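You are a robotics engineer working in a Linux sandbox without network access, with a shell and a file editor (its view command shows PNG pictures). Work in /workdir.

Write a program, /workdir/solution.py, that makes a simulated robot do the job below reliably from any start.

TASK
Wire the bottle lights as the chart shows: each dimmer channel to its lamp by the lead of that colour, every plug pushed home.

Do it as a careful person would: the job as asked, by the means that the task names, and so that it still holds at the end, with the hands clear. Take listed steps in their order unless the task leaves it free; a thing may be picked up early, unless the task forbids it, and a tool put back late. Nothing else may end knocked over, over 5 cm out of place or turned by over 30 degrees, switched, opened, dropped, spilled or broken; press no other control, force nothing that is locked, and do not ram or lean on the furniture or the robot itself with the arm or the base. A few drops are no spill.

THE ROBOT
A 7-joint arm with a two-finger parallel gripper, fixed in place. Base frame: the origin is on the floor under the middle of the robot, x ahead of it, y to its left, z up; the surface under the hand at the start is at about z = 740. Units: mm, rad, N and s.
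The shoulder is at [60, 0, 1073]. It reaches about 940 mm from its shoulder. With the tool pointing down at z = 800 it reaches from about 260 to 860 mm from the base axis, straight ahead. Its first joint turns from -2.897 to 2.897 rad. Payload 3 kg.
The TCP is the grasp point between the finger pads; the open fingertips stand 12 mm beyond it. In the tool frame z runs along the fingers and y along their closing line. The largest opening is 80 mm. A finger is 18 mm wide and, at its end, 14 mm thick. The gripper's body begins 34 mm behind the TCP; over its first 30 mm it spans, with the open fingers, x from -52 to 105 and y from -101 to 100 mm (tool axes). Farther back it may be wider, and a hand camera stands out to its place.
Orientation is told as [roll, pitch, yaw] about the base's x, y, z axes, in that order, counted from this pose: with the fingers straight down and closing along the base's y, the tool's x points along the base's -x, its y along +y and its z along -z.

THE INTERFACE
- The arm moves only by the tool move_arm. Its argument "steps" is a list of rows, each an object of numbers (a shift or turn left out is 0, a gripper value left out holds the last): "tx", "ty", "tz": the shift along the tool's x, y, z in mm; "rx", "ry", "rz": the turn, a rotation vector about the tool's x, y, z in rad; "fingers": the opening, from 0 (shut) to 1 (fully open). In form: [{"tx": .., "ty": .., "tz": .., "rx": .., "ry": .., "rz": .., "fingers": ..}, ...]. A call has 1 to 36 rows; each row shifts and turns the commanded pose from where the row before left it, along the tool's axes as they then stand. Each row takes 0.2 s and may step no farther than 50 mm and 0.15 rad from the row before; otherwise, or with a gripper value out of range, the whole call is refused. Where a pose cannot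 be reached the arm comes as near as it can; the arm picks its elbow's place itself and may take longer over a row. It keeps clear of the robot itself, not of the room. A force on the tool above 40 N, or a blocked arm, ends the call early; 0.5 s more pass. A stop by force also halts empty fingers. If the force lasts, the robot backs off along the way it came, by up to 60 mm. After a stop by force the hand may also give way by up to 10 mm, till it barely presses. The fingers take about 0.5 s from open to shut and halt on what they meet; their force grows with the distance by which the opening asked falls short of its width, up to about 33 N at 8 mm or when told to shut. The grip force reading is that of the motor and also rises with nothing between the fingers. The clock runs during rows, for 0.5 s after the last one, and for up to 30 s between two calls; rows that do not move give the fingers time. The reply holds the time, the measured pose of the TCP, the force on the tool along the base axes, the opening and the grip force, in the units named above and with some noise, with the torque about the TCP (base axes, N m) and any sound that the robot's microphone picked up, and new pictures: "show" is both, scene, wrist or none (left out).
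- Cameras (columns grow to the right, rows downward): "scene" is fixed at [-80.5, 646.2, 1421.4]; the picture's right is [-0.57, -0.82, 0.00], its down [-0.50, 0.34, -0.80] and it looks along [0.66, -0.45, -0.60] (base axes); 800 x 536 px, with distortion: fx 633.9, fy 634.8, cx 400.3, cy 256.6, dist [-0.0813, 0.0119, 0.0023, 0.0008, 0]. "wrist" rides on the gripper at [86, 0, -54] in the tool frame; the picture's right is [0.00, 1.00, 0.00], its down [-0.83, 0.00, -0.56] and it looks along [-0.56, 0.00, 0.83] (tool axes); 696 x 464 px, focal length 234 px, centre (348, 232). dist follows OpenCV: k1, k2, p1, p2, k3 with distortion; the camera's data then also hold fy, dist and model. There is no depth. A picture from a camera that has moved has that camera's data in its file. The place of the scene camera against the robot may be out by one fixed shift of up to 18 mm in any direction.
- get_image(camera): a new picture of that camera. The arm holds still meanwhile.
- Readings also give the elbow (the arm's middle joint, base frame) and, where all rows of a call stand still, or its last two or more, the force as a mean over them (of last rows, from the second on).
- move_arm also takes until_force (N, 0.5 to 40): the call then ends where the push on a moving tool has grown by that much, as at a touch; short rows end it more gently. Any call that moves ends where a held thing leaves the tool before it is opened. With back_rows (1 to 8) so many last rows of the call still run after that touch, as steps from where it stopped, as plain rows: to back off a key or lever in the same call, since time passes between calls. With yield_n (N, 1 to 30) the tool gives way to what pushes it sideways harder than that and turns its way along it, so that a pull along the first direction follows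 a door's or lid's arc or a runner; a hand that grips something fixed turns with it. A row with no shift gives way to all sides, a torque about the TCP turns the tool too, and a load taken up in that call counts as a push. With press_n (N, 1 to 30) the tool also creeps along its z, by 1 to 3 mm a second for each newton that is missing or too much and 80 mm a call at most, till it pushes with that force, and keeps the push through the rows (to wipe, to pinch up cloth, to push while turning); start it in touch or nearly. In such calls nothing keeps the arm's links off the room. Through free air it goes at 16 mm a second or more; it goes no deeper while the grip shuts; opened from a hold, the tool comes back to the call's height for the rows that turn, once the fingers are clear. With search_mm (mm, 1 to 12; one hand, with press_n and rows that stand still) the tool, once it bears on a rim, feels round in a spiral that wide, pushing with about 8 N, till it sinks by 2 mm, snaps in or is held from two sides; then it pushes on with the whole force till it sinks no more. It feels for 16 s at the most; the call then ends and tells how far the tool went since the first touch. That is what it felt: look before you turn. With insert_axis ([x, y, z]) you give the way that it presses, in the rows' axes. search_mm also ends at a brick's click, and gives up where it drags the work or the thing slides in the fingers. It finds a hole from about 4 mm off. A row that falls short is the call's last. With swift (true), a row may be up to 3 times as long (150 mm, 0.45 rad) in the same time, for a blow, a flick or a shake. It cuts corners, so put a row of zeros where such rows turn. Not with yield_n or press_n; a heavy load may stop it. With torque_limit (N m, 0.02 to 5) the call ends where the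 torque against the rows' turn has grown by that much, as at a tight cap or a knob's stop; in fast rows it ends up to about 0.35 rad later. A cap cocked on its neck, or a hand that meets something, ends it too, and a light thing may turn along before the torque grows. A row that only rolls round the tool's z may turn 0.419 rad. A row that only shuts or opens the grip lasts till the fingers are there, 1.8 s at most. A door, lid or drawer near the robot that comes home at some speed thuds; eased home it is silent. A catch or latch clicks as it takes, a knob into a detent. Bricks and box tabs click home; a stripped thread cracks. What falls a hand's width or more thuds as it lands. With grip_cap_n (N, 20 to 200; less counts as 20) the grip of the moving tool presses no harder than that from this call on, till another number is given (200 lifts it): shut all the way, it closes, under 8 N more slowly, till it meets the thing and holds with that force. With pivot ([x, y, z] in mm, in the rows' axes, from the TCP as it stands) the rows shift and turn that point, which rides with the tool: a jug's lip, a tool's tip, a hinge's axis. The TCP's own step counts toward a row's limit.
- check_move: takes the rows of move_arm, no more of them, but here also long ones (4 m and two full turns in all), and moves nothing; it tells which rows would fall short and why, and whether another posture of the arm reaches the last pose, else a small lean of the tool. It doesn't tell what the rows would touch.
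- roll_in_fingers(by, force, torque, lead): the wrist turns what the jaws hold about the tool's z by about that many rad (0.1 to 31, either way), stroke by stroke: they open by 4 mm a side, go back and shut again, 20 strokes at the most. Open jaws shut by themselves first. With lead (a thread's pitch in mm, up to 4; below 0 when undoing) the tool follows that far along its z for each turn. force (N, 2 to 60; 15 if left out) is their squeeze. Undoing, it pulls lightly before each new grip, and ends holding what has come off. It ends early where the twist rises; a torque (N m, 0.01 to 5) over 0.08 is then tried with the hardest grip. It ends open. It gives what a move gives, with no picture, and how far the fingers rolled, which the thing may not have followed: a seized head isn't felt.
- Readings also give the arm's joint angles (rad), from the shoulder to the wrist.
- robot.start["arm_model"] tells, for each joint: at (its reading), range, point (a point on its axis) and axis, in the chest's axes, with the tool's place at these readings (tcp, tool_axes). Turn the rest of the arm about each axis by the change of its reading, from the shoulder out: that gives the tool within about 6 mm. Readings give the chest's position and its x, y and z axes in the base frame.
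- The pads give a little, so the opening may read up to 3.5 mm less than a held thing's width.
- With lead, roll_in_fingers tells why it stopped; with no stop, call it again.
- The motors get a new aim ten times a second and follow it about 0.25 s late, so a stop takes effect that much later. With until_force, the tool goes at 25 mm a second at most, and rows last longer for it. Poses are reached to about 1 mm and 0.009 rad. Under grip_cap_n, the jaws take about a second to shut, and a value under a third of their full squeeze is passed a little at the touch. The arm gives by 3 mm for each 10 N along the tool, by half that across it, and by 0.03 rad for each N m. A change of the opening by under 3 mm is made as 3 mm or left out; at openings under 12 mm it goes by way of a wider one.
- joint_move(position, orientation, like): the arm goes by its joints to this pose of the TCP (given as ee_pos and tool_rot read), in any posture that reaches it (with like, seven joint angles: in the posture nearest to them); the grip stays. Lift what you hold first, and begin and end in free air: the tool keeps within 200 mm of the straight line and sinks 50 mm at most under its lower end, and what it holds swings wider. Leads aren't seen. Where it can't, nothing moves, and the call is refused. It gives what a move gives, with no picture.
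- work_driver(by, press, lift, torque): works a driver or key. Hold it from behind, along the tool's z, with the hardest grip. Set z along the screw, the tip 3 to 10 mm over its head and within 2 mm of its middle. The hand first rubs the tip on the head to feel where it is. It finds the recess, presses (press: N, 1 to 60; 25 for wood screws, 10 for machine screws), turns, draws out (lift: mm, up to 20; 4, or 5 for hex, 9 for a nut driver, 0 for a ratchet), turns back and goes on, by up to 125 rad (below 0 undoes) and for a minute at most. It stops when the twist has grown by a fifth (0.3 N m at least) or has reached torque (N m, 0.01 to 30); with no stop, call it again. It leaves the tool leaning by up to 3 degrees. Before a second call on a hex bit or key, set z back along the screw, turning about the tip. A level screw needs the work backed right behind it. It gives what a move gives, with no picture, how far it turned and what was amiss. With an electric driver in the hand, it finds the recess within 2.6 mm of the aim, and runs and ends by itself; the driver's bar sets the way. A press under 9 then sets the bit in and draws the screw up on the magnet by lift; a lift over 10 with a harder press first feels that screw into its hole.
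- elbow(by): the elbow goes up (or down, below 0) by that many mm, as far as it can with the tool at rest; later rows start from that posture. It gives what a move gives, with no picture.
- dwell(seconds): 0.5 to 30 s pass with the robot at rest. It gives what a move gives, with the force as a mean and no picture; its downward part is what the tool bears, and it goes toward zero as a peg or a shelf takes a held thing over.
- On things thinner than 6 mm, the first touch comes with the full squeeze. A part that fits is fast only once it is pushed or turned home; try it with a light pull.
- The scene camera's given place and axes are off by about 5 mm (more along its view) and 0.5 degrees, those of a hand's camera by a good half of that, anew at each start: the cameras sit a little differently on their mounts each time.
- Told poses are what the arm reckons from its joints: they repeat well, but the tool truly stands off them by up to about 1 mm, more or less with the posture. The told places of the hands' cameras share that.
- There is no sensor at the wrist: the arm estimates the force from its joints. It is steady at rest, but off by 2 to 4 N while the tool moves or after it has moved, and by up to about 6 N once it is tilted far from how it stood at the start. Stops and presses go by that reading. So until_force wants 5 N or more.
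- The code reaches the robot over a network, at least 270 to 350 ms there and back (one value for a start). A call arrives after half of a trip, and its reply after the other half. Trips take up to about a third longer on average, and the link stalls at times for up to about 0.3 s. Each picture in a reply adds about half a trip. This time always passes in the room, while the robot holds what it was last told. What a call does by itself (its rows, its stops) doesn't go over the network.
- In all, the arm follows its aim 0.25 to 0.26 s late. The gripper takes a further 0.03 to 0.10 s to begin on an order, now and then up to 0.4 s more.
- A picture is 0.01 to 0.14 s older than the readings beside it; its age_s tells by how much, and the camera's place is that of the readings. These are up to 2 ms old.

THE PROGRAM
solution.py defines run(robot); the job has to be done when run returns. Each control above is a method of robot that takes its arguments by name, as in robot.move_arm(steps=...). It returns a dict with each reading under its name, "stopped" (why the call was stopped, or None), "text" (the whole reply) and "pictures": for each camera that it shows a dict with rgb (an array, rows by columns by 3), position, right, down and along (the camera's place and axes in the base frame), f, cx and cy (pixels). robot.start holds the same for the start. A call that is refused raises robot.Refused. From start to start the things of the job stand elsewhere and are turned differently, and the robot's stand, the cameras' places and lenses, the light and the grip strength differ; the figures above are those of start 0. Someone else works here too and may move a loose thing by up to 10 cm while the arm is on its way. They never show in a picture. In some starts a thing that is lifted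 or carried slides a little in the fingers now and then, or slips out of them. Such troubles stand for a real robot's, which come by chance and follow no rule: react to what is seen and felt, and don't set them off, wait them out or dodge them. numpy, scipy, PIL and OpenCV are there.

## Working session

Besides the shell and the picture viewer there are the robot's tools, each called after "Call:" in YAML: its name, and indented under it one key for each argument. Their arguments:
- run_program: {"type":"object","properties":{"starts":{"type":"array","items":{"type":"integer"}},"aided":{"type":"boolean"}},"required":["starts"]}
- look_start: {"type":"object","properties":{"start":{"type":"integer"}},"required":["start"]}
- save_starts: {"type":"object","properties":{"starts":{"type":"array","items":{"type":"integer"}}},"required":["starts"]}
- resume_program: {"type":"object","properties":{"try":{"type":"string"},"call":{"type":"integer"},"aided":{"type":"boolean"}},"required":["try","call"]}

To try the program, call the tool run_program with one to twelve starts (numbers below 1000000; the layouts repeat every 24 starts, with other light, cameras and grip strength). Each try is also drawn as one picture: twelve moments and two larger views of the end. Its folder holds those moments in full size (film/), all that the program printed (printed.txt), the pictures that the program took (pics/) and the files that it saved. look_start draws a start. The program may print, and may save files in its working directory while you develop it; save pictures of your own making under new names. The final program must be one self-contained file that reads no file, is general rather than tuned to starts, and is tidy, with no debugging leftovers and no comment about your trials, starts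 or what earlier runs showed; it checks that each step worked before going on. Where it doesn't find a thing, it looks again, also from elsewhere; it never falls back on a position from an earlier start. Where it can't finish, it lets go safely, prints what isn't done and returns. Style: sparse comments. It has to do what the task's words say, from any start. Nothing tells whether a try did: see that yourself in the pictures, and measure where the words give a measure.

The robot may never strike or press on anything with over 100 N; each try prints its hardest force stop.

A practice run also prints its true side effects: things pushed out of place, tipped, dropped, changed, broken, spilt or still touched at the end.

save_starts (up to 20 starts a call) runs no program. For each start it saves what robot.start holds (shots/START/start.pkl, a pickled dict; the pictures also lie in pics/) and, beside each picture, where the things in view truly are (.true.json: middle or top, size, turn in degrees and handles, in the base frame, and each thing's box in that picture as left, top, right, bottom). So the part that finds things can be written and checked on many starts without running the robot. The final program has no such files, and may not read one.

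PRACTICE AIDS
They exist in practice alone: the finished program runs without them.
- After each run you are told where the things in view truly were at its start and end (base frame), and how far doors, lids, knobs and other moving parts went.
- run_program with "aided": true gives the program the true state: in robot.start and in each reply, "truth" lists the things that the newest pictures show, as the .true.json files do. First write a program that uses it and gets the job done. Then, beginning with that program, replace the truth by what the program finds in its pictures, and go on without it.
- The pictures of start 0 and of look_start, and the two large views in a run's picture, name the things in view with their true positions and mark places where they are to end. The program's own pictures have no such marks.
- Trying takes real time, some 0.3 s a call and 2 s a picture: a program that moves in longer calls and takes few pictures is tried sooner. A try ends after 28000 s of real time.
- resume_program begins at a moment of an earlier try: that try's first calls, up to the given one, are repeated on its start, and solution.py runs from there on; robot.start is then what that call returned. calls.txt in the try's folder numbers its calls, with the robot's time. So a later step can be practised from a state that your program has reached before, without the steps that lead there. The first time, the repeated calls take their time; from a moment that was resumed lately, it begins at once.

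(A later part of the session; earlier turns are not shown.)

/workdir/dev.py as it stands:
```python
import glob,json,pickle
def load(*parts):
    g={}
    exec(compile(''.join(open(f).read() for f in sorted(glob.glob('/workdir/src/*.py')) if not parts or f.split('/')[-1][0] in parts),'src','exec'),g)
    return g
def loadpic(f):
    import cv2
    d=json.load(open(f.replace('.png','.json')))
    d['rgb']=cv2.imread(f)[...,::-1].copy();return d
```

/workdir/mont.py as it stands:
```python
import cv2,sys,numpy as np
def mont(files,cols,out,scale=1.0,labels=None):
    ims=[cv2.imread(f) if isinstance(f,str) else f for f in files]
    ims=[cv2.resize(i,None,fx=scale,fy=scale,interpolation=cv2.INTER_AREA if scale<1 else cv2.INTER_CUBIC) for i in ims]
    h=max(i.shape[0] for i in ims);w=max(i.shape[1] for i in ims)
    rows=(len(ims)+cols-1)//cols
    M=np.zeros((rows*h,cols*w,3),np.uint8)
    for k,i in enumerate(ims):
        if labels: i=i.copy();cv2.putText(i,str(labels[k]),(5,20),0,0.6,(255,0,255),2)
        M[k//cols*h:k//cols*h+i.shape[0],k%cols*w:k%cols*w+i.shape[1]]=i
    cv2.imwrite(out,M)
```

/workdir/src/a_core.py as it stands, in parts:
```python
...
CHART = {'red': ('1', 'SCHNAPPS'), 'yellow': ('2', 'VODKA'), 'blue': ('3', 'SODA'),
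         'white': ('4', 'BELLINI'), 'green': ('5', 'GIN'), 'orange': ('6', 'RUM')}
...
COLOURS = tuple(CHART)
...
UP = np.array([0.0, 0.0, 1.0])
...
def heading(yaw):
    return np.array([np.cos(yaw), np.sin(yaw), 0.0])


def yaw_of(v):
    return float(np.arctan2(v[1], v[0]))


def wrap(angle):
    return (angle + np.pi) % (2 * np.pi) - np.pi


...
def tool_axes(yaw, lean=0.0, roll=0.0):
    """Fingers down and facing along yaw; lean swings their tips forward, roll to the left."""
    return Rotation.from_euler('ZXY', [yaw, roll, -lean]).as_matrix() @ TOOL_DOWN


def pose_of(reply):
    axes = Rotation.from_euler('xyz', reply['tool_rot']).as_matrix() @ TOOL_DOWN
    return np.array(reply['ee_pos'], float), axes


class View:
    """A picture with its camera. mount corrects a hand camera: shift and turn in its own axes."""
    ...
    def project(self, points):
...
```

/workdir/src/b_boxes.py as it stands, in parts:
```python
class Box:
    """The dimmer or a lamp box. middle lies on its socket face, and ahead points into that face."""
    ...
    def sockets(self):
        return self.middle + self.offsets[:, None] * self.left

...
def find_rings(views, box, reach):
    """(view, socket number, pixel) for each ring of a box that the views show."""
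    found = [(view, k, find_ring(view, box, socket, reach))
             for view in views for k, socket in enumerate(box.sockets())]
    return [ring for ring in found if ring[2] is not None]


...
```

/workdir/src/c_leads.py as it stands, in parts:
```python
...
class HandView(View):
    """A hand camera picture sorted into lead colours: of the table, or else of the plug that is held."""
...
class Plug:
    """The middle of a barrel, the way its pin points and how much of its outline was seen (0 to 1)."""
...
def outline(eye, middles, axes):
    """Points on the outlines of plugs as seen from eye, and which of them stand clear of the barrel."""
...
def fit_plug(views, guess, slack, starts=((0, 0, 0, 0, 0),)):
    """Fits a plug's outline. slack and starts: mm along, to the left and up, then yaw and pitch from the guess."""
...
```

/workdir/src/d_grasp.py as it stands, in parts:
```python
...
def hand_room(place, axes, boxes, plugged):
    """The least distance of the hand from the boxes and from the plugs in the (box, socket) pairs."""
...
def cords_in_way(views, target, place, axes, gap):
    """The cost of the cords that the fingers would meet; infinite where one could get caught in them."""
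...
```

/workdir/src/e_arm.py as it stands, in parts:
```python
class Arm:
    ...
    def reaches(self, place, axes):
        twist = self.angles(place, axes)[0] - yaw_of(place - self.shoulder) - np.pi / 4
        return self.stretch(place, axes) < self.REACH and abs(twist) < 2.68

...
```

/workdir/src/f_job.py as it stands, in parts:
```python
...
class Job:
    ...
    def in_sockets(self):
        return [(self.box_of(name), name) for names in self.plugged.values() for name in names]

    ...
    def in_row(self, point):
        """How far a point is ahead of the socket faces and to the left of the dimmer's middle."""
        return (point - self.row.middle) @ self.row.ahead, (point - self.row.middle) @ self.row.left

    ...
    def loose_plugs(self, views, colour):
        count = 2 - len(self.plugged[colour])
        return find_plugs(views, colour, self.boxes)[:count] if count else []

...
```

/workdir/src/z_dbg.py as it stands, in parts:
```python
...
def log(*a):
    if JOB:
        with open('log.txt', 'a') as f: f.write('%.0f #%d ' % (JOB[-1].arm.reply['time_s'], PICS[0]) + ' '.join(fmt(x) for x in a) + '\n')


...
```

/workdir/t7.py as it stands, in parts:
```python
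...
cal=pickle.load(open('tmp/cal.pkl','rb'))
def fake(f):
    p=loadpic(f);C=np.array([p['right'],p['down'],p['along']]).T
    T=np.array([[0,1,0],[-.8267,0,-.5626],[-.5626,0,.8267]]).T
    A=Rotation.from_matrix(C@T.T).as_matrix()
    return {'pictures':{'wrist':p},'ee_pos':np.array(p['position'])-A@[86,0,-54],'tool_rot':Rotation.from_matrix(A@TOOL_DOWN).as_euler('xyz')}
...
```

```bash
cd /workdir; for s in 24 25 26 27 28 29 30 31 32 33 34 35; do echo "== $s"; grep -E " snap " runs/011_start$s/log.txt | python -c "
import sys
for l in sys.stdin:
    t=l.split();tr=[x.split(':') for x in t if ':' in x and x[0] in '-0123456789'];tr=[(float(a),float(b)) for a,b in tr]
    print('%s:%.0f@%.1f'%(t[3][:4],max(b for a,b in tr),tr[-2][0]),end=' ')
print()"; done
```

```text
== 24
4:9@10.3 RUM:14@9.9 6:11@11.4 SODA:10@10.5 3:13@10.8 2:15@11.0 VODK:13@10.8 1:12@11.4 SCHN:13@9.3 GIN:18@10.3 5:17@8.8 BELL:16@10.0 
== 25
VODK:19@8.7 2:12@6.9 1:12@7.7 SCHN:15@10.6 RUM:10@7.8 6:10@8.5 SODA:10@8.8 3:10@8.7 4:13@8.7 BELL:12@8.2 GIN:14@8.5 5:10@9.3 
== 26
1:15@9.2 SCHN:9@8.1 RUM:12@9.1 6:10@8.1 SODA:14@7.5 3:13@6.7 4:10@7.0 BELL:13@6.9 GIN:10@7.0 5:13@6.3 2:14@8.1 VODK:10@6.2 
== 27
RUM:11@8.0 6:13@7.5 SODA:11@8.8 3:12@7.8 4:13@9.3 GIN:12@8.4 5:10@7.7 2:9@8.3 VODK:10@8.4 
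== 28
VODK:10@7.9 2:10@7.6 1:14@9.0 SCHN:10@8.2 RUM:14@9.3 6:11@7.7 SODA:8@9.5 3:13@8.7 4:13@10.4 BELL:12@8.5 GIN:16@7.7 5:11@6.5 
== 29
1:9@8.6 SCHN:11@8.6 RUM:11@8.8 6:13@8.5 SODA:12@8.8 3:15@9.4 4:22@8.7 GIN:11@8.2 5:11@7.7 2:10@8.4 
== 30
2:10@8.4 VODK:11@8.3 1:11@8.5 SCHN:15@8.7 RUM:10@7.7 6:12@9.0 SODA:12@8.0 3:12@8.2 4:11@7.2 BELL:11@7.6 GIN:13@8.0 
== 31
2:12@7.0 VODK:12@8.1 1:9@7.6 SCHN:12@7.4 RUM:12@7.8 6:13@7.1 SODA:12@8.8 3:13@8.0 4:15@7.7 BELL:13@7.6 GIN:10@7.2 
== 32
2:11@8.1 VODK:10@7.9 1:14@9.0 RUM:12@8.3 6:11@7.2 SODA:13@7.8 3:12@8.6 4:12@6.2 BELL:12@7.2 GIN:9@7.1 5:9@4.7 SCHN:8@6.8 
== 33
1:16@8.2 SCHN:11@7.0 RUM:13@8.2 SODA:10@6.6 3:11@7.8 4:10@7.9 BELL:10@7.2 2:13@7.9 VODK:10@7.5 GIN:9@7.0 
== 34
VODK:11@8.4 2:12@8.8 1:13@10.1 SCHN:10@8.9 RUM:8@7.5 6:13@8.8 SODA:13@6.9 3:14@8.2 4:10@6.4 BELL:11@7.4 GIN:14@11.7 5:11@9.6 
== 35
SODA:9@6.9 3:12@9.3 4:11@7.2 BELL:12@7.9 2:14@7.8 1:8@7.4 SCHN:14@7.5 RUM:11@7.4 6:13@8.3 GIN:8@7.0 5:8@6.9 
```

```bash
cd /workdir; cat > t13.py <<'E'
from t7 import *
globals().update(load())
np.set_printoptions(precision=2)
for s in range(24,36):
    d='runs/011_start%d'%s
    m,gains,bs=pickle.load(open(d+'/cal.pkl','rb'));boxes=[Box(i,*b) for i,b in enumerate(bs)]
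    T=json.load(open(glob.glob('shots/%d/pics/*scene.true.json'%(s-24))[0]));T=T['things'] if isinstance(T,dict) else T
    t=[x for x in T if 'dimmer' in x['name']]
    F=sorted(glob.glob(d+'/pics/*wrist.png'))
    V=[View(loadpic(f),m) for f in F[2:8]]
    R=[find_rings(V,b,3) for b in boxes]
    e=np.array([v.project(b.sockets()[k])-p for b,r in zip(boxes,R) for v,k,p in r])
    b=boxes[1]
    err=(b.middle+48*b.ahead-t[0]['centre']) if t else np.zeros(3)
    print(s,[len(r) for r in R],'rms',e.std(0),'max',np.abs(e).max().round(2),'err',np.array([err@b.ahead,err@b.left]),'mount',m[:3],m[3:]*1000,V[0].focal,V[0].dist)
print(t)
E
python t13.py; ls runs/011_start24 ; ls runs/011_start24/pics | head -8; cat runs/011_start24/pics/$(ls runs/011_start24/pics | grep wrist.json | sed -n 3p)
```

```text
24 [8, 29, 7] rms [0.95 0.25] max 2.41 err [0. 0.] mount [ 0.33 -0.92  2.17] [-2.26  2.44  2.5 ] [233.8 233.8] [0. 0. 0. 0. 0.]
25 [8, 29, 8] rms [0.2  0.21] max 0.81 err [0. 0.] mount [0.74 1.22 1.49] [ 1.02  2.91 -0.86] [233.8 233.8] [0. 0. 0. 0. 0.]
26 [8, 28, 8] rms [0.12 0.11] max 0.34 err [0. 0.] mount [-1.07  3.1  -1.95] [ 0.76 -2.08  3.22] [233.8 233.8] [0. 0. 0. 0. 0.]
27 [7, 29, 7] rms [0.2  0.27] max 0.76 err [0. 0.] mount [-0.82 -1.86  1.33] [ 6.93  2.18 -6.69] [233.8 233.8] [0. 0. 0. 0. 0.]
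28 [7, 29, 7] rms [0.12 0.13] max 0.43 err [0. 0.] mount [-0.9  -1.09  6.27] [0.26 0.06 0.73] [233.8 233.8] [0. 0. 0. 0. 0.]
29 [9, 28, 8] rms [0.13 0.12] max 0.29 err [0. 0.] mount [-2.16  4.07 -3.43] [-4.32  1.6   1.26] [233.8 233.8] [0. 0. 0. 0. 0.]
30 [8, 29, 8] rms [0.27 0.15] max 1.1 err [0. 0.] mount [-0.78  0.81 -0.11] [ 2.82 -1.84  3.36] [233.8 233.8] [0. 0. 0. 0. 0.]
31 [8, 28, 8] rms [0.2  0.29] max 0.93 err [0. 0.] mount [-1.73  3.82  0.43] [-2.44 -2.28 -1.98] [233.8 233.8] [0. 0. 0. 0. 0.]
32 [7, 28, 8] rms [0.15 0.2 ] max 0.5 err [0. 0.] mount [-1.03  1.66 -0.14] [ 1.52  4.73 -2.59] [233.8 233.8] [0. 0. 0. 0. 0.]
33 [8, 28, 8] rms [0.19 0.13] max 0.46 err [0. 0.] mount [-0.9   0.74 -0.73] [ 4.43 -0.18 -1.62] [233.8 233.8] [0. 0. 0. 0. 0.]
34 [7, 29, 7] rms [0.16 0.35] max 0.85 err [0. 0.] mount [-0.44  0.15  7.57] [ 6.16 -0.25  2.89] [233.8 233.8] [0. 0. 0. 0. 0.]
35 [8, 29, 8] rms [0.17 0.17] max 0.42 err [0. 0.] mount [-1.59  0.15 -2.58] [ 6.66 -0.68  3.7 ] [233.8 233.8] [0. 0. 0. 0. 0.]
[]
cal.pkl
calls.txt
film
film.png
log.txt
pics
printed.txt
solution.py
000_scene.json
000_scene.png
000_wrist.json
000_wrist.png
001_wrist.json
001_wrist.png
002_wrist.json
002_wrist.png
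{"position": [509.7, 184.3, 895.6], "right": [-0.491, 0.8712, 0.0019], "down": [0.6705, 0.3765, 0.6393], "along": [0.5562, 0.3152, -0.769], "f": 233.8, "cx": 348.0, "cy": 232.0, "age_s": 0.026}
```

```bash
cd /workdir; cat > t14.py <<'E'
from t7 import *
globals().update(load())
np.set_printoptions(precision=2)
for s in (24,30,34,31,29):
    d='runs/011_start%d'%s
    m,gains,bs=pickle.load(open(d+'/cal.pkl','rb'));boxes=[Box(i,*b) for i,b in enumerate(bs)]
    F=sorted(glob.glob(d+'/pics/*wrist.png'))
    print(s,[b[0][:2].round(1).tolist()+[round(np.degrees(b[1]),2)] for b in bs])
    for f in F[2:8]:
        p=loadpic(f);v=View(p,m)
        R=[find_rings([v],b,3) for b in boxes]
        e=np.array([v.project(b.sockets()[k])-p for b,r in zip(boxes,R) for v,k,p in r])
        print('  ',p['age_s'],len(e),e.mean(0),e.std(0))
E
python t14.py; sed -n 1,12p runs/011_start24/calls.txt | cut -c1-250; ls shots/0/pics; python -c "
import json;T=json.load(open('/workdir/shots/0/pics/000_scene.true.json'));print(T if isinstance(T,dict) and len(str(T))<300 else [t['name'] for t in (T['things'] if isinstance(T,dict) else T)])"
```

```text
24 [[545.4, 500.8, np.float64(29.62)], [674.0, 274.3, np.float64(29.62)], [802.1, 49.4, np.float64(29.83)]]
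   0.026 8 [-0.99 -0.07] [0.65 0.31]
   0.022 8 [-0.51  0.21] [0.24 0.13]
   0.04 9 [ 1.09 -0.21] [0.43 0.11]
   0.048 7 [-0.62 -0.12] [0.2  0.24]
   0.034 6 [ 1.16 -0.09] [0.38 0.12]
   0.029 6 [0.37 0.24] [0.35 0.09]
30 [[544.6, 551.1, np.float64(29.85)], [674.4, 326.4, np.float64(29.99)], [804.2, 101.8, np.float64(30.04)]]
   0.092 8 [-0.09  0.05] [0.09 0.06]
   0.109 8 [-0.18  0.03] [0.27 0.08]
   0.117 9 [0.21 0.04] [0.12 0.08]
   0.125 8 [-0.07 -0.11] [0.41 0.05]
   0.109 6 [0.04 0.22] [0.17 0.07]
   0.103 6 [-0.02 -0.23] [0.21 0.13]
34 [[495.0, 498.8, np.float64(29.92)], [624.3, 273.1, np.float64(29.74)], [753.7, 47.7, np.float64(30.13)]]
   0.03 8 [-0.1  -0.03] [0.2 0.1]
   0.033 7 [ 0.04 -0.17] [0.17 0.07]
   0.043 9 [-0.02  0.  ] [0.09 0.07]
   0.021 7 [0.06 0.64] [0.17 0.19]
   0.037 6 [ 0.   -0.47] [0.06 0.12]
   0.03 6 [0.08 0.14] [0.12 0.26]
31 [[594.5, 500.9, np.float64(30.05)], [724.5, 275.7, np.float64(30.07)], [854.6, 50.7, np.float64(30.0)]]
   0.024 8 [ 0.21 -0.17] [0.12 0.09]
   0.042 8 [-0.12 -0.02] [0.1  0.17]
   0.03 9 [0.05 0.18] [0.08 0.04]
   0.039 8 [-0.2  -0.37] [0.24 0.24]
   0.047 5 [0.05 0.45] [0.05 0.09]
   0.032 6 [-0.01  0.13] [0.19 0.07]
29 [[544.3, 550.9, np.float64(29.97)], [673.9, 325.6, np.float64(29.95)], [803.5, 101.0, np.float64(30.14)]]
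   0.028 8 [0.04 0.06] [0.09 0.03]
   0.025 8 [-0.04 -0.18] [0.09 0.07]
   0.036 9 [0.08 0.02] [0.06 0.07]
   0.049 9 [-0.02 -0.02] [0.16 0.11]
   0.053 5 [0.03 0.04] [0.15 0.05]
   0.033 6 [-0.05  0.12] [0.13 0.06]
1 2.5 s move_arm
2 4.9 s move_arm
3 7.5 s move_arm
4 10.1 s move_arm
5 12.9 s move_arm
6 15.5 s move_arm
7 18.1 s move_arm
8 21.5 s move_arm
9 23.8 s move_arm
10 26.1 s move_arm
11 28.4 s move_arm
12 32.1 s move_arm
000_scene.json
000_scene.png
000_scene.true.json
000_wrist.json
000_wrist.png
000_wrist.true.json
['red lead', 'red plug', 'red plug', 'yellow lead', 'yellow plug', 'yellow plug', 'blue lead', 'blue plug', 'blue plug', 'white lead', 'white plug', 'white plug', 'green lead', 'green plug', 'green plug', 'orange lead']
```

```bash
cd /workdir; cat > show.py <<'E'
import sys,glob,cv2
from mont import mont
# usage: show.py cols scale x0,y0,x1,y1 run:start:k ...   (k = wrist picture index; sK = K-th scene picture)
cols,scale=int(sys.argv[1]),float(sys.argv[2]);c=[int(x) for x in sys.argv[3].split(',')]
ims=[];labs=[]
for a in sys.argv[4:]:
    r,s,ks=a.split(':')
    for k in ks.split(','):
        if k[0]=='s': f=sorted(glob.glob('runs/%03d_start%s/pics/*scene.png'%(int(r),s)))[int(k[1:])]
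        else: f=sorted(glob.glob('runs/%03d_start%s/pics/*wrist.png'%(int(r),s)))[int(k)]
        ims.append(cv2.imread(f)[c[1]:c[3],c[0]:c[2]]);labs.append(s+':'+k)
mont(ims,cols,'tmp/m.png',scale,labs)
E
grep -B4 nosnap runs/011_start29/log.txt runs/011_start33/log.txt runs/011_start32/log.txt -h | grep -E "hold|aim|box " | cut -c1-150 | head -24; python show.py 4 2.2 268,150,428,330 11:24:17,36,39 11:29:77,104 11:33:52 11:32:128,166
```

```text
505 #76 box 4 [0.08 -0.06] -0.05
509 #77 hold white 0.91 [-2.08 -0.11 4.38] shift [-1.17 -0.11 -3.24] pitch -17.77 0.03 gap 13.70
511 #77 aim 4 [0.00 0.50 -0.00] 513.75 [0.82 -0.14 0.30]
531 #79 box 4 [-0.19 -0.17] -0.05
535 #80 hold white 0.90 [-1.40 -0.17 5.45] shift [0.69 -0.06 1.07] pitch -2.51 -2.64 gap 13.70
538 #80 aim 4 [0.00 0.50 0.00] 513.29 [-0.05 0.21 0.87]
682 #103 box BELLINI [0.12 -0.01] -0.07
686 #104 hold white 0.90 [-3.05 -0.20 4.96] shift [-1.11 -0.20 -2.85] pitch -16.43 0.08 gap 13.70
689 #104 aim BELLINI [0.00 0.50 0.00] 531.31 [0.72 -0.04 0.22]
717 #106 box BELLINI [11.85 -4.03] 3.85
720 #107 hold white 0.90 [-2.96 -0.06 5.15] shift [0.09 0.14 0.19] pitch -2.45 -2.34 gap 13.70
723 #107 aim BELLINI [-0.00 0.50 0.00] 539.99 [0.67 -0.17 -0.14]
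752 #109 box BELLINI [11.84 -3.37] 7.50
756 #110 hold white 0.93 [-1.88 -0.25 7.74] shift [1.08 -0.19 2.59] pitch 9.34 -2.34 gap 13.70
758 #110 aim BELLINI [-0.00 0.34 0.00] 567.47 [0.76 -0.76 0.52]
342 #51 box 6 [0.20 0.39] 0.18
346 #52 hold orange 0.99 [-1.33 0.34 6.88] shift [0.17 0.34 0.10] pitch -16.57 -15.43 gap 14.30
348 #52 aim 6 [0.00 0.50 0.00] 496.80 [0.12 -0.11 -0.79]
378 #54 box 6 [11.21 -4.30] 3.49
381 #55 hold orange 0.99 [-0.93 0.23 6.94] shift [0.39 -0.11 0.05] pitch -17.38 -16.97 gap 14.30
384 #55 aim 6 [0.00 0.50 -0.00] 510.39 [-0.28 -0.27 -0.17]
414 #57 box 6 [10.83 -3.08] 6.59
417 #58 hold orange 0.99 [-0.54 0.17 6.82] shift [0.39 -0.05 -0.12] pitch -17.25 -17.10 gap 14.30
420 #58 aim 6 [0.00 0.50 -0.00] 524.11 [-0.11 0.46 -0.22]
```

View /workdir/tmp/m.png

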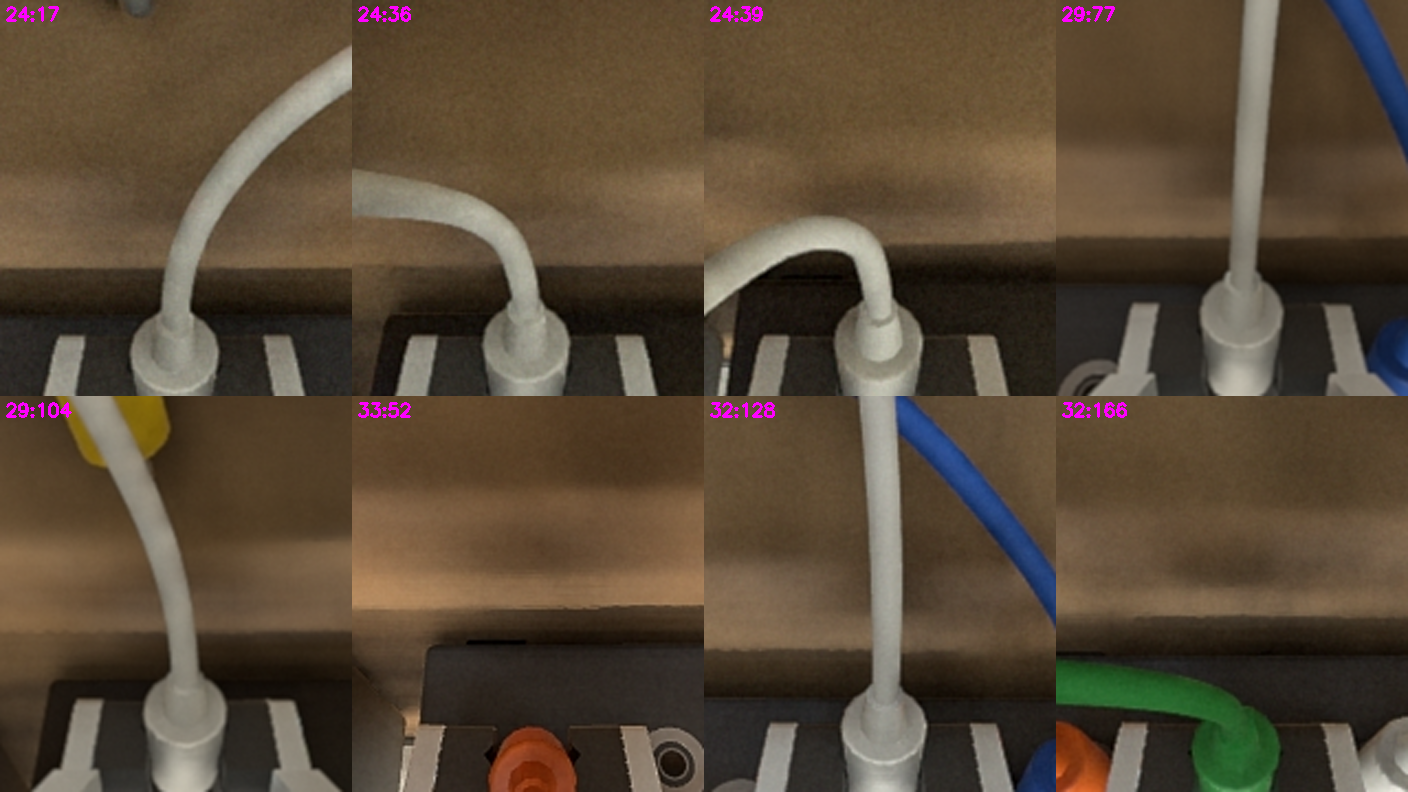

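```bash
cd /workdir; sed -n '/tug orange/,/nosnap 6/p' runs/011_start33/log.txt | head -14 | cut -c1-260; python show.py 4 2.2 268,250,428,430 11:24:17,36 11:29:77,104 11:33:52 11:32:128,166 11:25:17
```

```text
268 #41 tug orange 1.67 44 [-152.12 -148.09] 98.51 [-0.00 0.05 0.00]
280 #42 gripped 3.10 [-0.09 -0.16 0.47] [0.20 -2.30 3.40]
280 #42 tug to [-180.00 -148.09] 0.00
310 #46 survey yellow:[[-60 155 748 0 0.90] [-62 223 748 -6 0.87]] blue:[[-60 30 748 0 0.89] [-60 96 748 0 0.81]] white:[[-70 -386 749 -15 0.88] [-52 -323 748 -15 0.82]] green:[[-140 266 748 16 0.90] [-159 330 748 18 0.90]] orange:[[-234 -156 753 67 0.87]]
310 #46 move orange 6 0.00 False
319 #49 grasp orange [-233.89 -156.20] 753.20 pitch -28.53 match 0.98 0.99 cost 0.00 gap 28 [-0.00 0.25 0.00]
325 #49 gripped 14.30 [0.19 -0.11 -0.80] [-0.70 0.10 2.50]
342 #51 rings 10 0.26
342 #51 box 6 [0.20 0.39] 0.18
346 #52 hold orange 0.99 [-1.33 0.34 6.88] shift [0.17 0.34 0.10] pitch -16.57 -15.43 gap 14.30
348 #52 aim 6 [0.00 0.50 0.00] 496.80 [0.12 -0.11 -0.79]
364 #52 nosnap 6 -1.6:-2 -0.4:-1 0.8:0 1.1:4 1.3:7 1.9:10 2.8:11 4.1:14 5.7:12 6.9:13 7.7:14 9.5:14 10.4:12 13.7:9 15.4:10
589 #82 tug orange 1.67 44 [-178.76 -183.42] -36.22 [-0.00 0.05 0.00]
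600 #83 gripped 3.10 [0.43 -1.08 0.57] [-1.50 -2.10 4.70]
```

View /workdir/tmp/m.png

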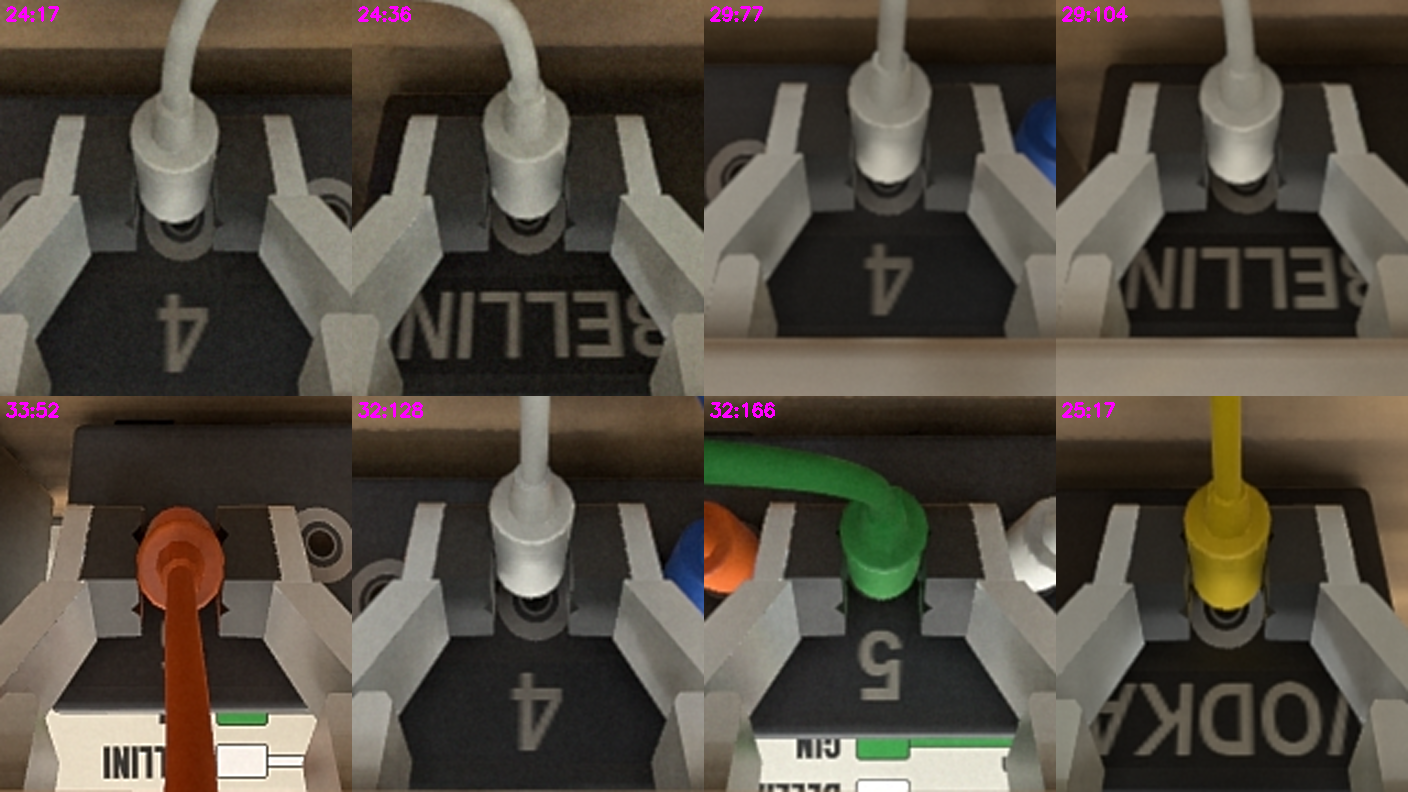

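```bash
cd /workdir; cat > t15.py <<'E'
from t7 import *
globals().update(load())
import re
def holds(run,s):
    d='runs/%03d_start%d'%(run,s)
    m,gains,bs=pickle.load(open(d+'/cal.pkl','rb'));boxes=[Box(i,*b) for i,b in enumerate(bs)]
    F=sorted(glob.glob(d+'/pics/*wrist.png'))
    for l in open(d+'/log.txt'):
        r=re.match(r'\d+ #(\d+) hold (\w+) (\S+) \[(.*?)\] shift \[(.*?)\] pitch (\S+) (\S+)',l)
        if r:
            k=int(r[1]);mid=np.array(r[4].split(),float)-np.array(r[5].split(),float)
            rep=fake(F[k]);place,axes=pose_of(rep);yaw=yaw_of(-axes[:,0]);p=np.radians(float(r[7]))
            yield k,rep,m,gains,boxes,Plug(r[2],place+axes@mid,heading(yaw)*np.cos(p)+UP*np.sin(p)),l
if __name__=='__main__':
  ims=[]
  for s in (24,29,32,25,28):
    for k,rep,m,gains,boxes,g,l in holds(11,s):
        if g.colour!='white' or (s==24 and k>36) or (s==29 and k not in(77,104)): continue
        v=HandView(rep,m,gains,boxes[1],g)
        im=v.rgb[250:400,290:410,::-1].copy();mk=(v.labels[250:400,290:410]==3)
        im=cv2.resize(im,None,fx=2.5,fy=2.5);mk=cv2.resize(mk.astype(np.uint8),None,fx=2.5,fy=2.5,interpolation=0)
        c,_=cv2.findContours(mk,cv2.RETR_LIST,cv2.CHAIN_APPROX_NONE);cv2.drawContours(im,c,-1,(255,0,255),1)
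        ims.append(im);print(s,l[:110].strip(), v.gray[295:360:4,347].astype(int))
  mont(ims[:10],5,'tmp/m.png')
E
python t15.py
```

```text
24 89 #17 hold white 0.91 [-2.11 0.14 8.14] shift [-0.39 0.14 0.67] pitch 0.01 -0.10 gap 13.90 [142 134 141 138 146 142 154 146 169 163 167 177 178 177  97  59  50]
24 205 #36 hold white 0.90 [-1.52 0.24 5.64] shift [-0.68 0.24 -2.47] pitch -15.47 -0.02 gap 13.90 [145 152 154 150 151 144 136 172 166 159 160 158 166 173   5  15  72]
29 509 #77 hold white 0.91 [-2.08 -0.11 4.38] shift [-1.17 -0.11 -3.24] pitch -17.77 0.03 gap 13.70 [128 132 134 145 142 158 172 180 185 186  43  44  72  56  32  30  27]
29 686 #104 hold white 0.90 [-3.05 -0.20 4.96] shift [-1.11 -0.20 -2.85] pitch -16.43 0.08 gap 13.70 [129 126 133 152 153 163 174 181 186 189  22  56  64  23  27  24  20]
32 755 #128 hold white 0.88 [-0.77 0.45 8.53] shift [-0.37 0.45 0.71] pitch -1.49 0.12 gap 13.80 [147 154 144 145 150 165 158 175 202 204 204 215   4  63  35  79  83]
32 776 #131 hold white 0.90 [-1.12 0.73 9.07] shift [-0.35 0.28 0.53] pitch 1.94 -0.23 gap 13.80 [133 133 131 132 133 168 156 162 179 180 183 184  12  25  64  70  42]
32 834 #141 hold white 0.91 [-2.87 0.47 8.60] shift [-0.18 0.47 0.87] pitch 0.90 0.18 gap 13.80 [129 143 141 142 140 140 149 163 176 192 201 194 202  47  26  68  69]
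25 757 #107 hold white 0.90 [-1.41 0.64 8.09] shift [-0.21 0.64 0.73] pitch -0.57 0.17 gap 13.60 [153 147 147 146 141 142 144 150 155 189 196 191 188  28  27  76  76]
25 819 #117 hold white 0.93 [-1.26 0.53 8.52] shift [-0.32 0.53 0.66] pitch 3.14 -0.08 gap 13.60 [131 125 128 123 124 126 146 137 152 174 175 172 171  12  54  61  21]
28 648 #97 hold white 0.89 [-1.30 -0.31 8.09] shift [-0.33 -0.31 1.02] pitch -1.47 -0.10 gap 13.70 [154 154 155 171 168 173 172 172 168 167 187 187 200 206 203 203  58]
28 750 #112 hold white 0.92 [-2.06 -0.22 8.13] shift [-0.32 -0.22 1.06] pitch 0.12 -0.18 gap 13.90 [155 156 156 158 160 159 156 153 159 160 184 182 190 206 205 215  23]
```

View /workdir/tmp/m.png

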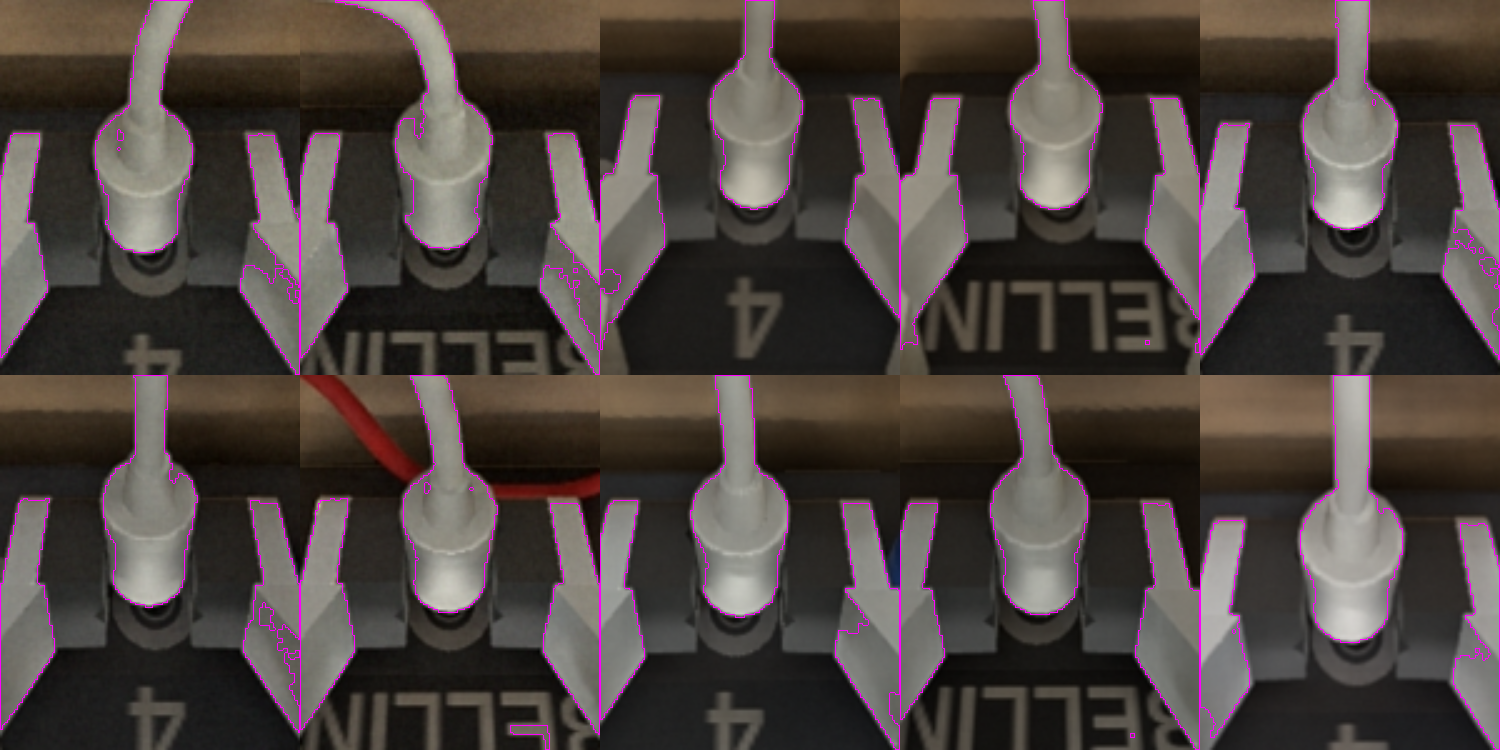

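```bash
cd /workdir; cat > t16.py <<'E'
from t15 import *
ims=[]
for s,ks in ((24,(36,)),(29,(77,104)),(33,(52,)),(32,(166,))):
    for k,rep,m,gains,boxes,g,l in holds(11,s):
        if k not in ks: continue
        v=HandView(rep,m,gains,boxes[1],g)
        for starts in ([(0,0,0,0,0)],[(0, 0, up, 0, pitch) for up in (-4, 0, 4) for pitch in (-0.3, 0, 0.3)]):
            p=fit_plug([v],g,(1.5, 0.7, 3, 0.03, 0.3),starts)
            im=cv2.resize(v.rgb[260:380,298:398,::-1],None,fx=3,fy=3)
            pts,free=outline(v.place,p.middle[None],p.axis[None])
            for u,f in zip(v.project(pts[0]),free[0]): cv2.circle(im,tuple((((u-[298,260])+.5)*3).round().astype(int).tolist()),2,(255,0,255) if f else (255,0,0),-1)
            ims.append(im);print(s,k,round(p.match,2),(p.middle-g.middle)@pose_of(rep)[1],np.degrees(np.arcsin([p.axis[2],g.axis[2]])))
mont(ims,5,'tmp/m.png')
E
python t16.py; grep -A12 "tug green" runs/011_start32/log.txt | cut -c1-220
```

```text
24 36 0.83 [-0.3  0.2  0.3] [-0.3 -0. ]
24 36 0.9 [-0.8  0.3 -2.9] [-15.7  -0. ]
29 77 0.89 [-0.6 -0.3  0. ] [-0.3  0. ]
29 77 0.9 [-1.3 -0.4 -3.6] [-17.8   0. ]
29 104 0.89 [-0.5 -0.2  0.3] [0.4 0.1]
29 104 0.9 [-1.2 -0.3 -3.2] [-16.4   0.1]
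33 52 0.99 [-0.  -0.1 -0.1] [-16.6 -15.4]
33 52 0.99 [-0.  -0.1 -0.1] [-16.6 -15.4]
32 166 0.92 [-0.3  0.  -2.1] [5.7 0.2]
32 166 0.92 [-0.3  0.  -2.1] [5.7 0.2]
860 #145 tug green 1.67 44 [-144.03 342.08] 0.83 [0.00 0.05 0.00]
872 #146 gripped 3.00 [-1.51 1.47 0.77] [-0.80 1.70 3.20]
872 #146 tug to [-185.00 359.58] 0.00
900 #150 survey red:[[-152 287 750 148 0.94]] green:[[-165 379 748 19 0.84] [-75 278 748 4 0.78]]
900 #150 move green GIN 15.00 True
911 #153 grasp green [-164.01 379.06] 748.21 pitch -3.53 match 0.96 0.99 cost 0.00 gap 28 [-0.00 0.25 0.00]
917 #153 gripped 14.00 [-1.79 1.44 0.09] [1.80 0.80 2.20]
936 #153 lay -190.00 -56.79 -90.00
952 #153 arm [692.61 -86.17 865.00] [692.50 -84.70 861.30] [0.30 1.50 1.60] 14.00 []
963 #155 rings 2 0.05
963 #155 box GIN [2.45 0.32] -0.06
967 #156 hold green 0.99 [-1.38 0.49 6.68] shift [-0.07 0.49 -0.96] pitch 4.47 0.02 gap 14.00
969 #156 aim GIN [0.00 0.23 -0.00] 640.00 [-0.07 0.52 0.12]
```

View /workdir/tmp/m.png

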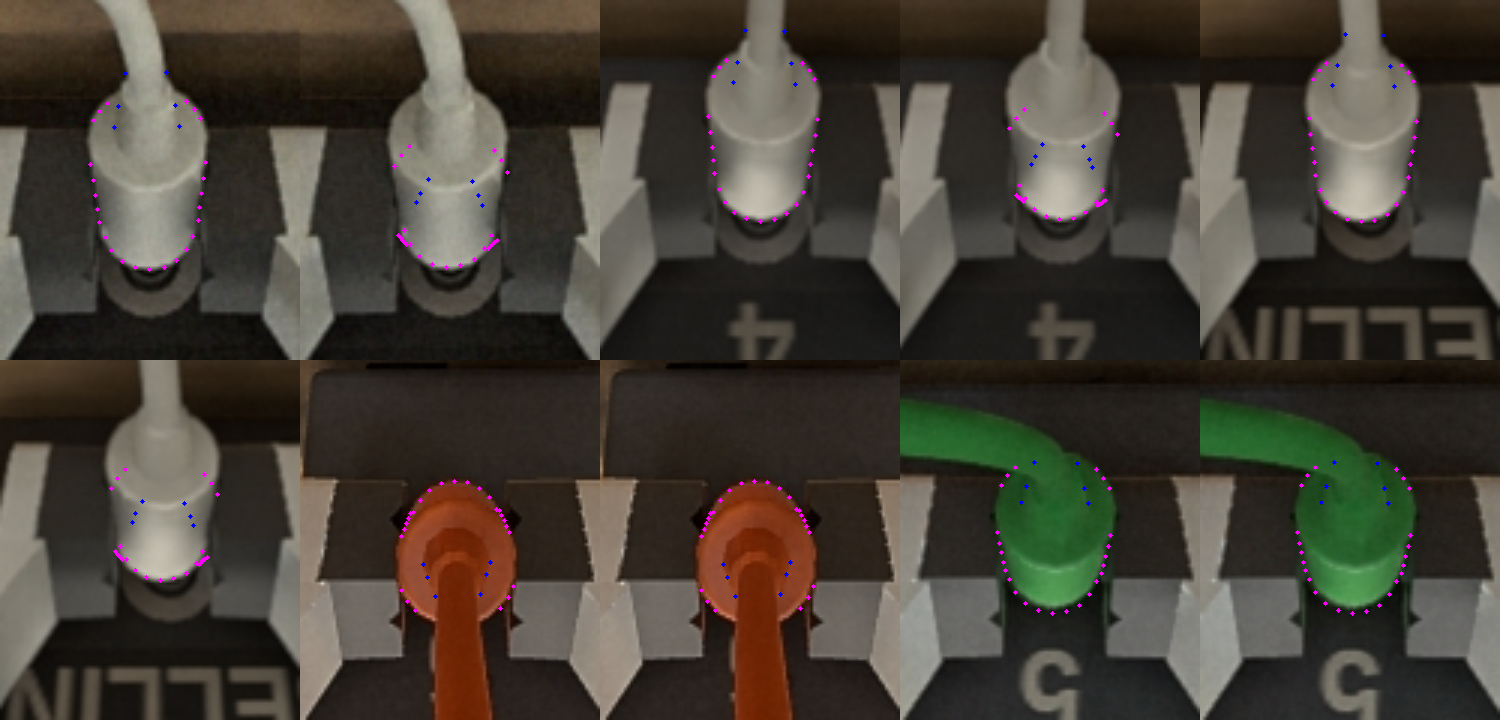

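```bash
cd /workdir; cat > ev.py <<'E'
from t7 import *
import re
globals().update(load())
np.set_printoptions(precision=1)
def job(run,s):
    d='runs/%03d_start%d'%(run,s)
    m,gains,bs=pickle.load(open(d+'/cal.pkl','rb'));boxes=[Box(i,*b) for i,b in enumerate(bs)]
    class R: start=pickle.load(open('shots/%d/start.pkl'%(s%24),'rb'))
    J=Job(R);J.mount,J.gains,J.boxes,J.row=m,gains,boxes,Box(1,*bs[1])
    J.F=sorted(glob.glob(d+'/pics/*wrist.png'));J.L=open(d+'/log.txt').read().splitlines()
    J.views=lambda ks:[HandView(fake(J.F[k]),m,gains,J.row) for k in ks]
    return J
def plugged_at(J,i):
    J.plugged={c:[] for c in COLOURS}
    for l in J.L[:i]:
        t=l.split()
        if t[2]=='snap':
            c=[c for c in COLOURS if t[3] in CHART[c]][0];J.plugged[c].append(t[3])
E
cat > t17.py <<'E'
from ev import *
ims=[];labs=[]
for s in range(24,36):
    J=job(11,s);seen=set()
    for i,l in enumerate(J.L):
        t=l.split();k=int(t[1][1:])
        c=t[3] if (t[2]=='tug' and t[3]!='to') or (t[2]=='SETBACK' and ('no part' in l or 'no room' in l)) else None
        if not c: continue
        plugged_at(J,i)
        key=(c,len(J.plugged[c]))
        if key in seen: continue
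        seen.add(key)
        V=J.views(range(k-3,k+1)) if 'no room' not in l else J.views(range(k-1,k+1))
        for p in J.loose_plugs(V,c):
            axes=tool_axes(p.yaw,.25);place=p.middle-3*p.axis+7*UP
            print(s,k,c,len(J.plugged[c]),'R' if 'no room' in l else 'S',np.round(J.in_row(p.middle)),round(p.middle[2]),round(np.degrees(wrap(p.yaw-J.row.yaw))),'reach',int(J.arm.reaches(place,axes)),'room %.0f'%hand_room(place,axes,J.boxes,J.in_sockets()),'cords %.0f'%cords_in_way(V,p,place,axes,28))
        v=min(V,key=lambda v:np.linalg.norm(v.project(p.middle)-[348,150]));u=v.project(p.middle).astype(int)
        x=np.clip(u[0]-125,0,446);y=np.clip(u[1]-100,0,264)
        ims.append(v.rgb[y:y+200,x:x+250,::-1].copy());labs.append('%d %d %s'%(s,k,c))
mont(ims,6,'tmp/m.png',1,labs)
E
python t17.py
```

```text
24 21 white 1 S [-165.  176.] 750 106 reach 1 room 54 cords inf
24 138 red 0 S [-143. -202.] 745 -1 reach 1 room 61 cords inf
24 138 red 0 S [-143. -137.] 746 -1 reach 1 room 61 cords inf
25 41 red 1 S [-180.  351.] 752 56 reach 1 room 55 cords inf
25 76 blue 0 S [-50.  31.] 748 6 reach 1 room 8 cords inf
25 76 blue 0 S [-57.  97.] 748 6 reach 1 room 3 cords inf
26 83 white 1 R [-199.  179.] 751 75 reach 1 room 68 cords inf
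26 117 green 1 S [-186. -110.] 748 99 reach 1 room 42 cords inf
26 132 yellow 0 S [-89. 194.] 747 -26 reach 1 room 14 cords inf
26 132 yellow 0 S [-117.  135.] 749 -23 reach 1 room 37 cords inf
27 63 white 1 R [-176.  228.] 752 59 reach 1 room 83 cords 113
27 105 green 1 S [-184. -104.] 748 99 reach 1 room 42 cords inf
27 158 red 0 R [ -97. -210.] 748 21 reach 1 room 23 cords inf
27 158 red 0 R [-110. -155.] 747 26 reach 1 room 22 cords inf
28 101 white 1 S [-167.  176.] 748 76 reach 1 room 39 cords inf
29 89 white 1 R [-171.  203.] 748 71 reach 1 room 59 cords inf
29 148 green 1 S [-186. -109.] 748 97 reach 1 room 41 cords inf
29 168 yellow 0 S [-96. 172.] 747 13 reach 1 room 23 cords inf
29 168 yellow 0 S [-111.  236.] 747 11 reach 1 room 36 cords inf
30 73 blue 0 R [-68.  35.] 746 -2 reach 1 room 15 cords inf
30 73 blue 0 R [-65. 102.] 746 -2 reach 1 room 15 cords inf
30 112 white 1 S [-164.  201.] 749 77 reach 1 room 57 cords inf
30 137 green 1 S [-190. -110.] 748 99 reach 1 room 47 cords inf
31 71 blue 0 S [-58.  48.] 748 1 reach 1 room 8 cords inf
31 71 blue 0 S [-58. 113.] 748 0 reach 1 room 13 cords inf
31 106 white 1 S [-169.  199.] 750 80 reach 1 room 61 cords inf
31 131 green 1 S [-180. -126.] 748 101 reach 1 room 37 cords inf
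32 43 red 1 R [-167.  344.] 751 107 reach 1 room 16 cords inf
32 145 green 0 S [-75. 344.] 748 2 reach 1 room 22 cords inf
32 145 green 0 S [-75. 278.] 749 1 reach 1 room 22 cords inf
33 41 orange 1 S [-162.  -79.] 748 99 reach 1 room 54 cords inf
33 147 white 1 R [-180.  150.] 751 91 reach 1 room 40 cords inf
34 73 blue 0 R [-51.  29.] 748 6 reach 1 room 8 cords inf
34 73 blue 0 R [-58.  94.] 748 7 reach 1 room 2 cords inf
34 112 white 1 S [-167.  191.] 749 77 reach 1 room 51 cords inf
35 41 white 1 S [-130.  200.] 749 59 reach 1 room 37 cords inf
35 68 yellow 1 R [-177.  151.] 752 -170 reach 1 room 19 cords inf
35 150 green 1 S [-187. -105.] 748 100 reach 1 room 44 cords inf
```

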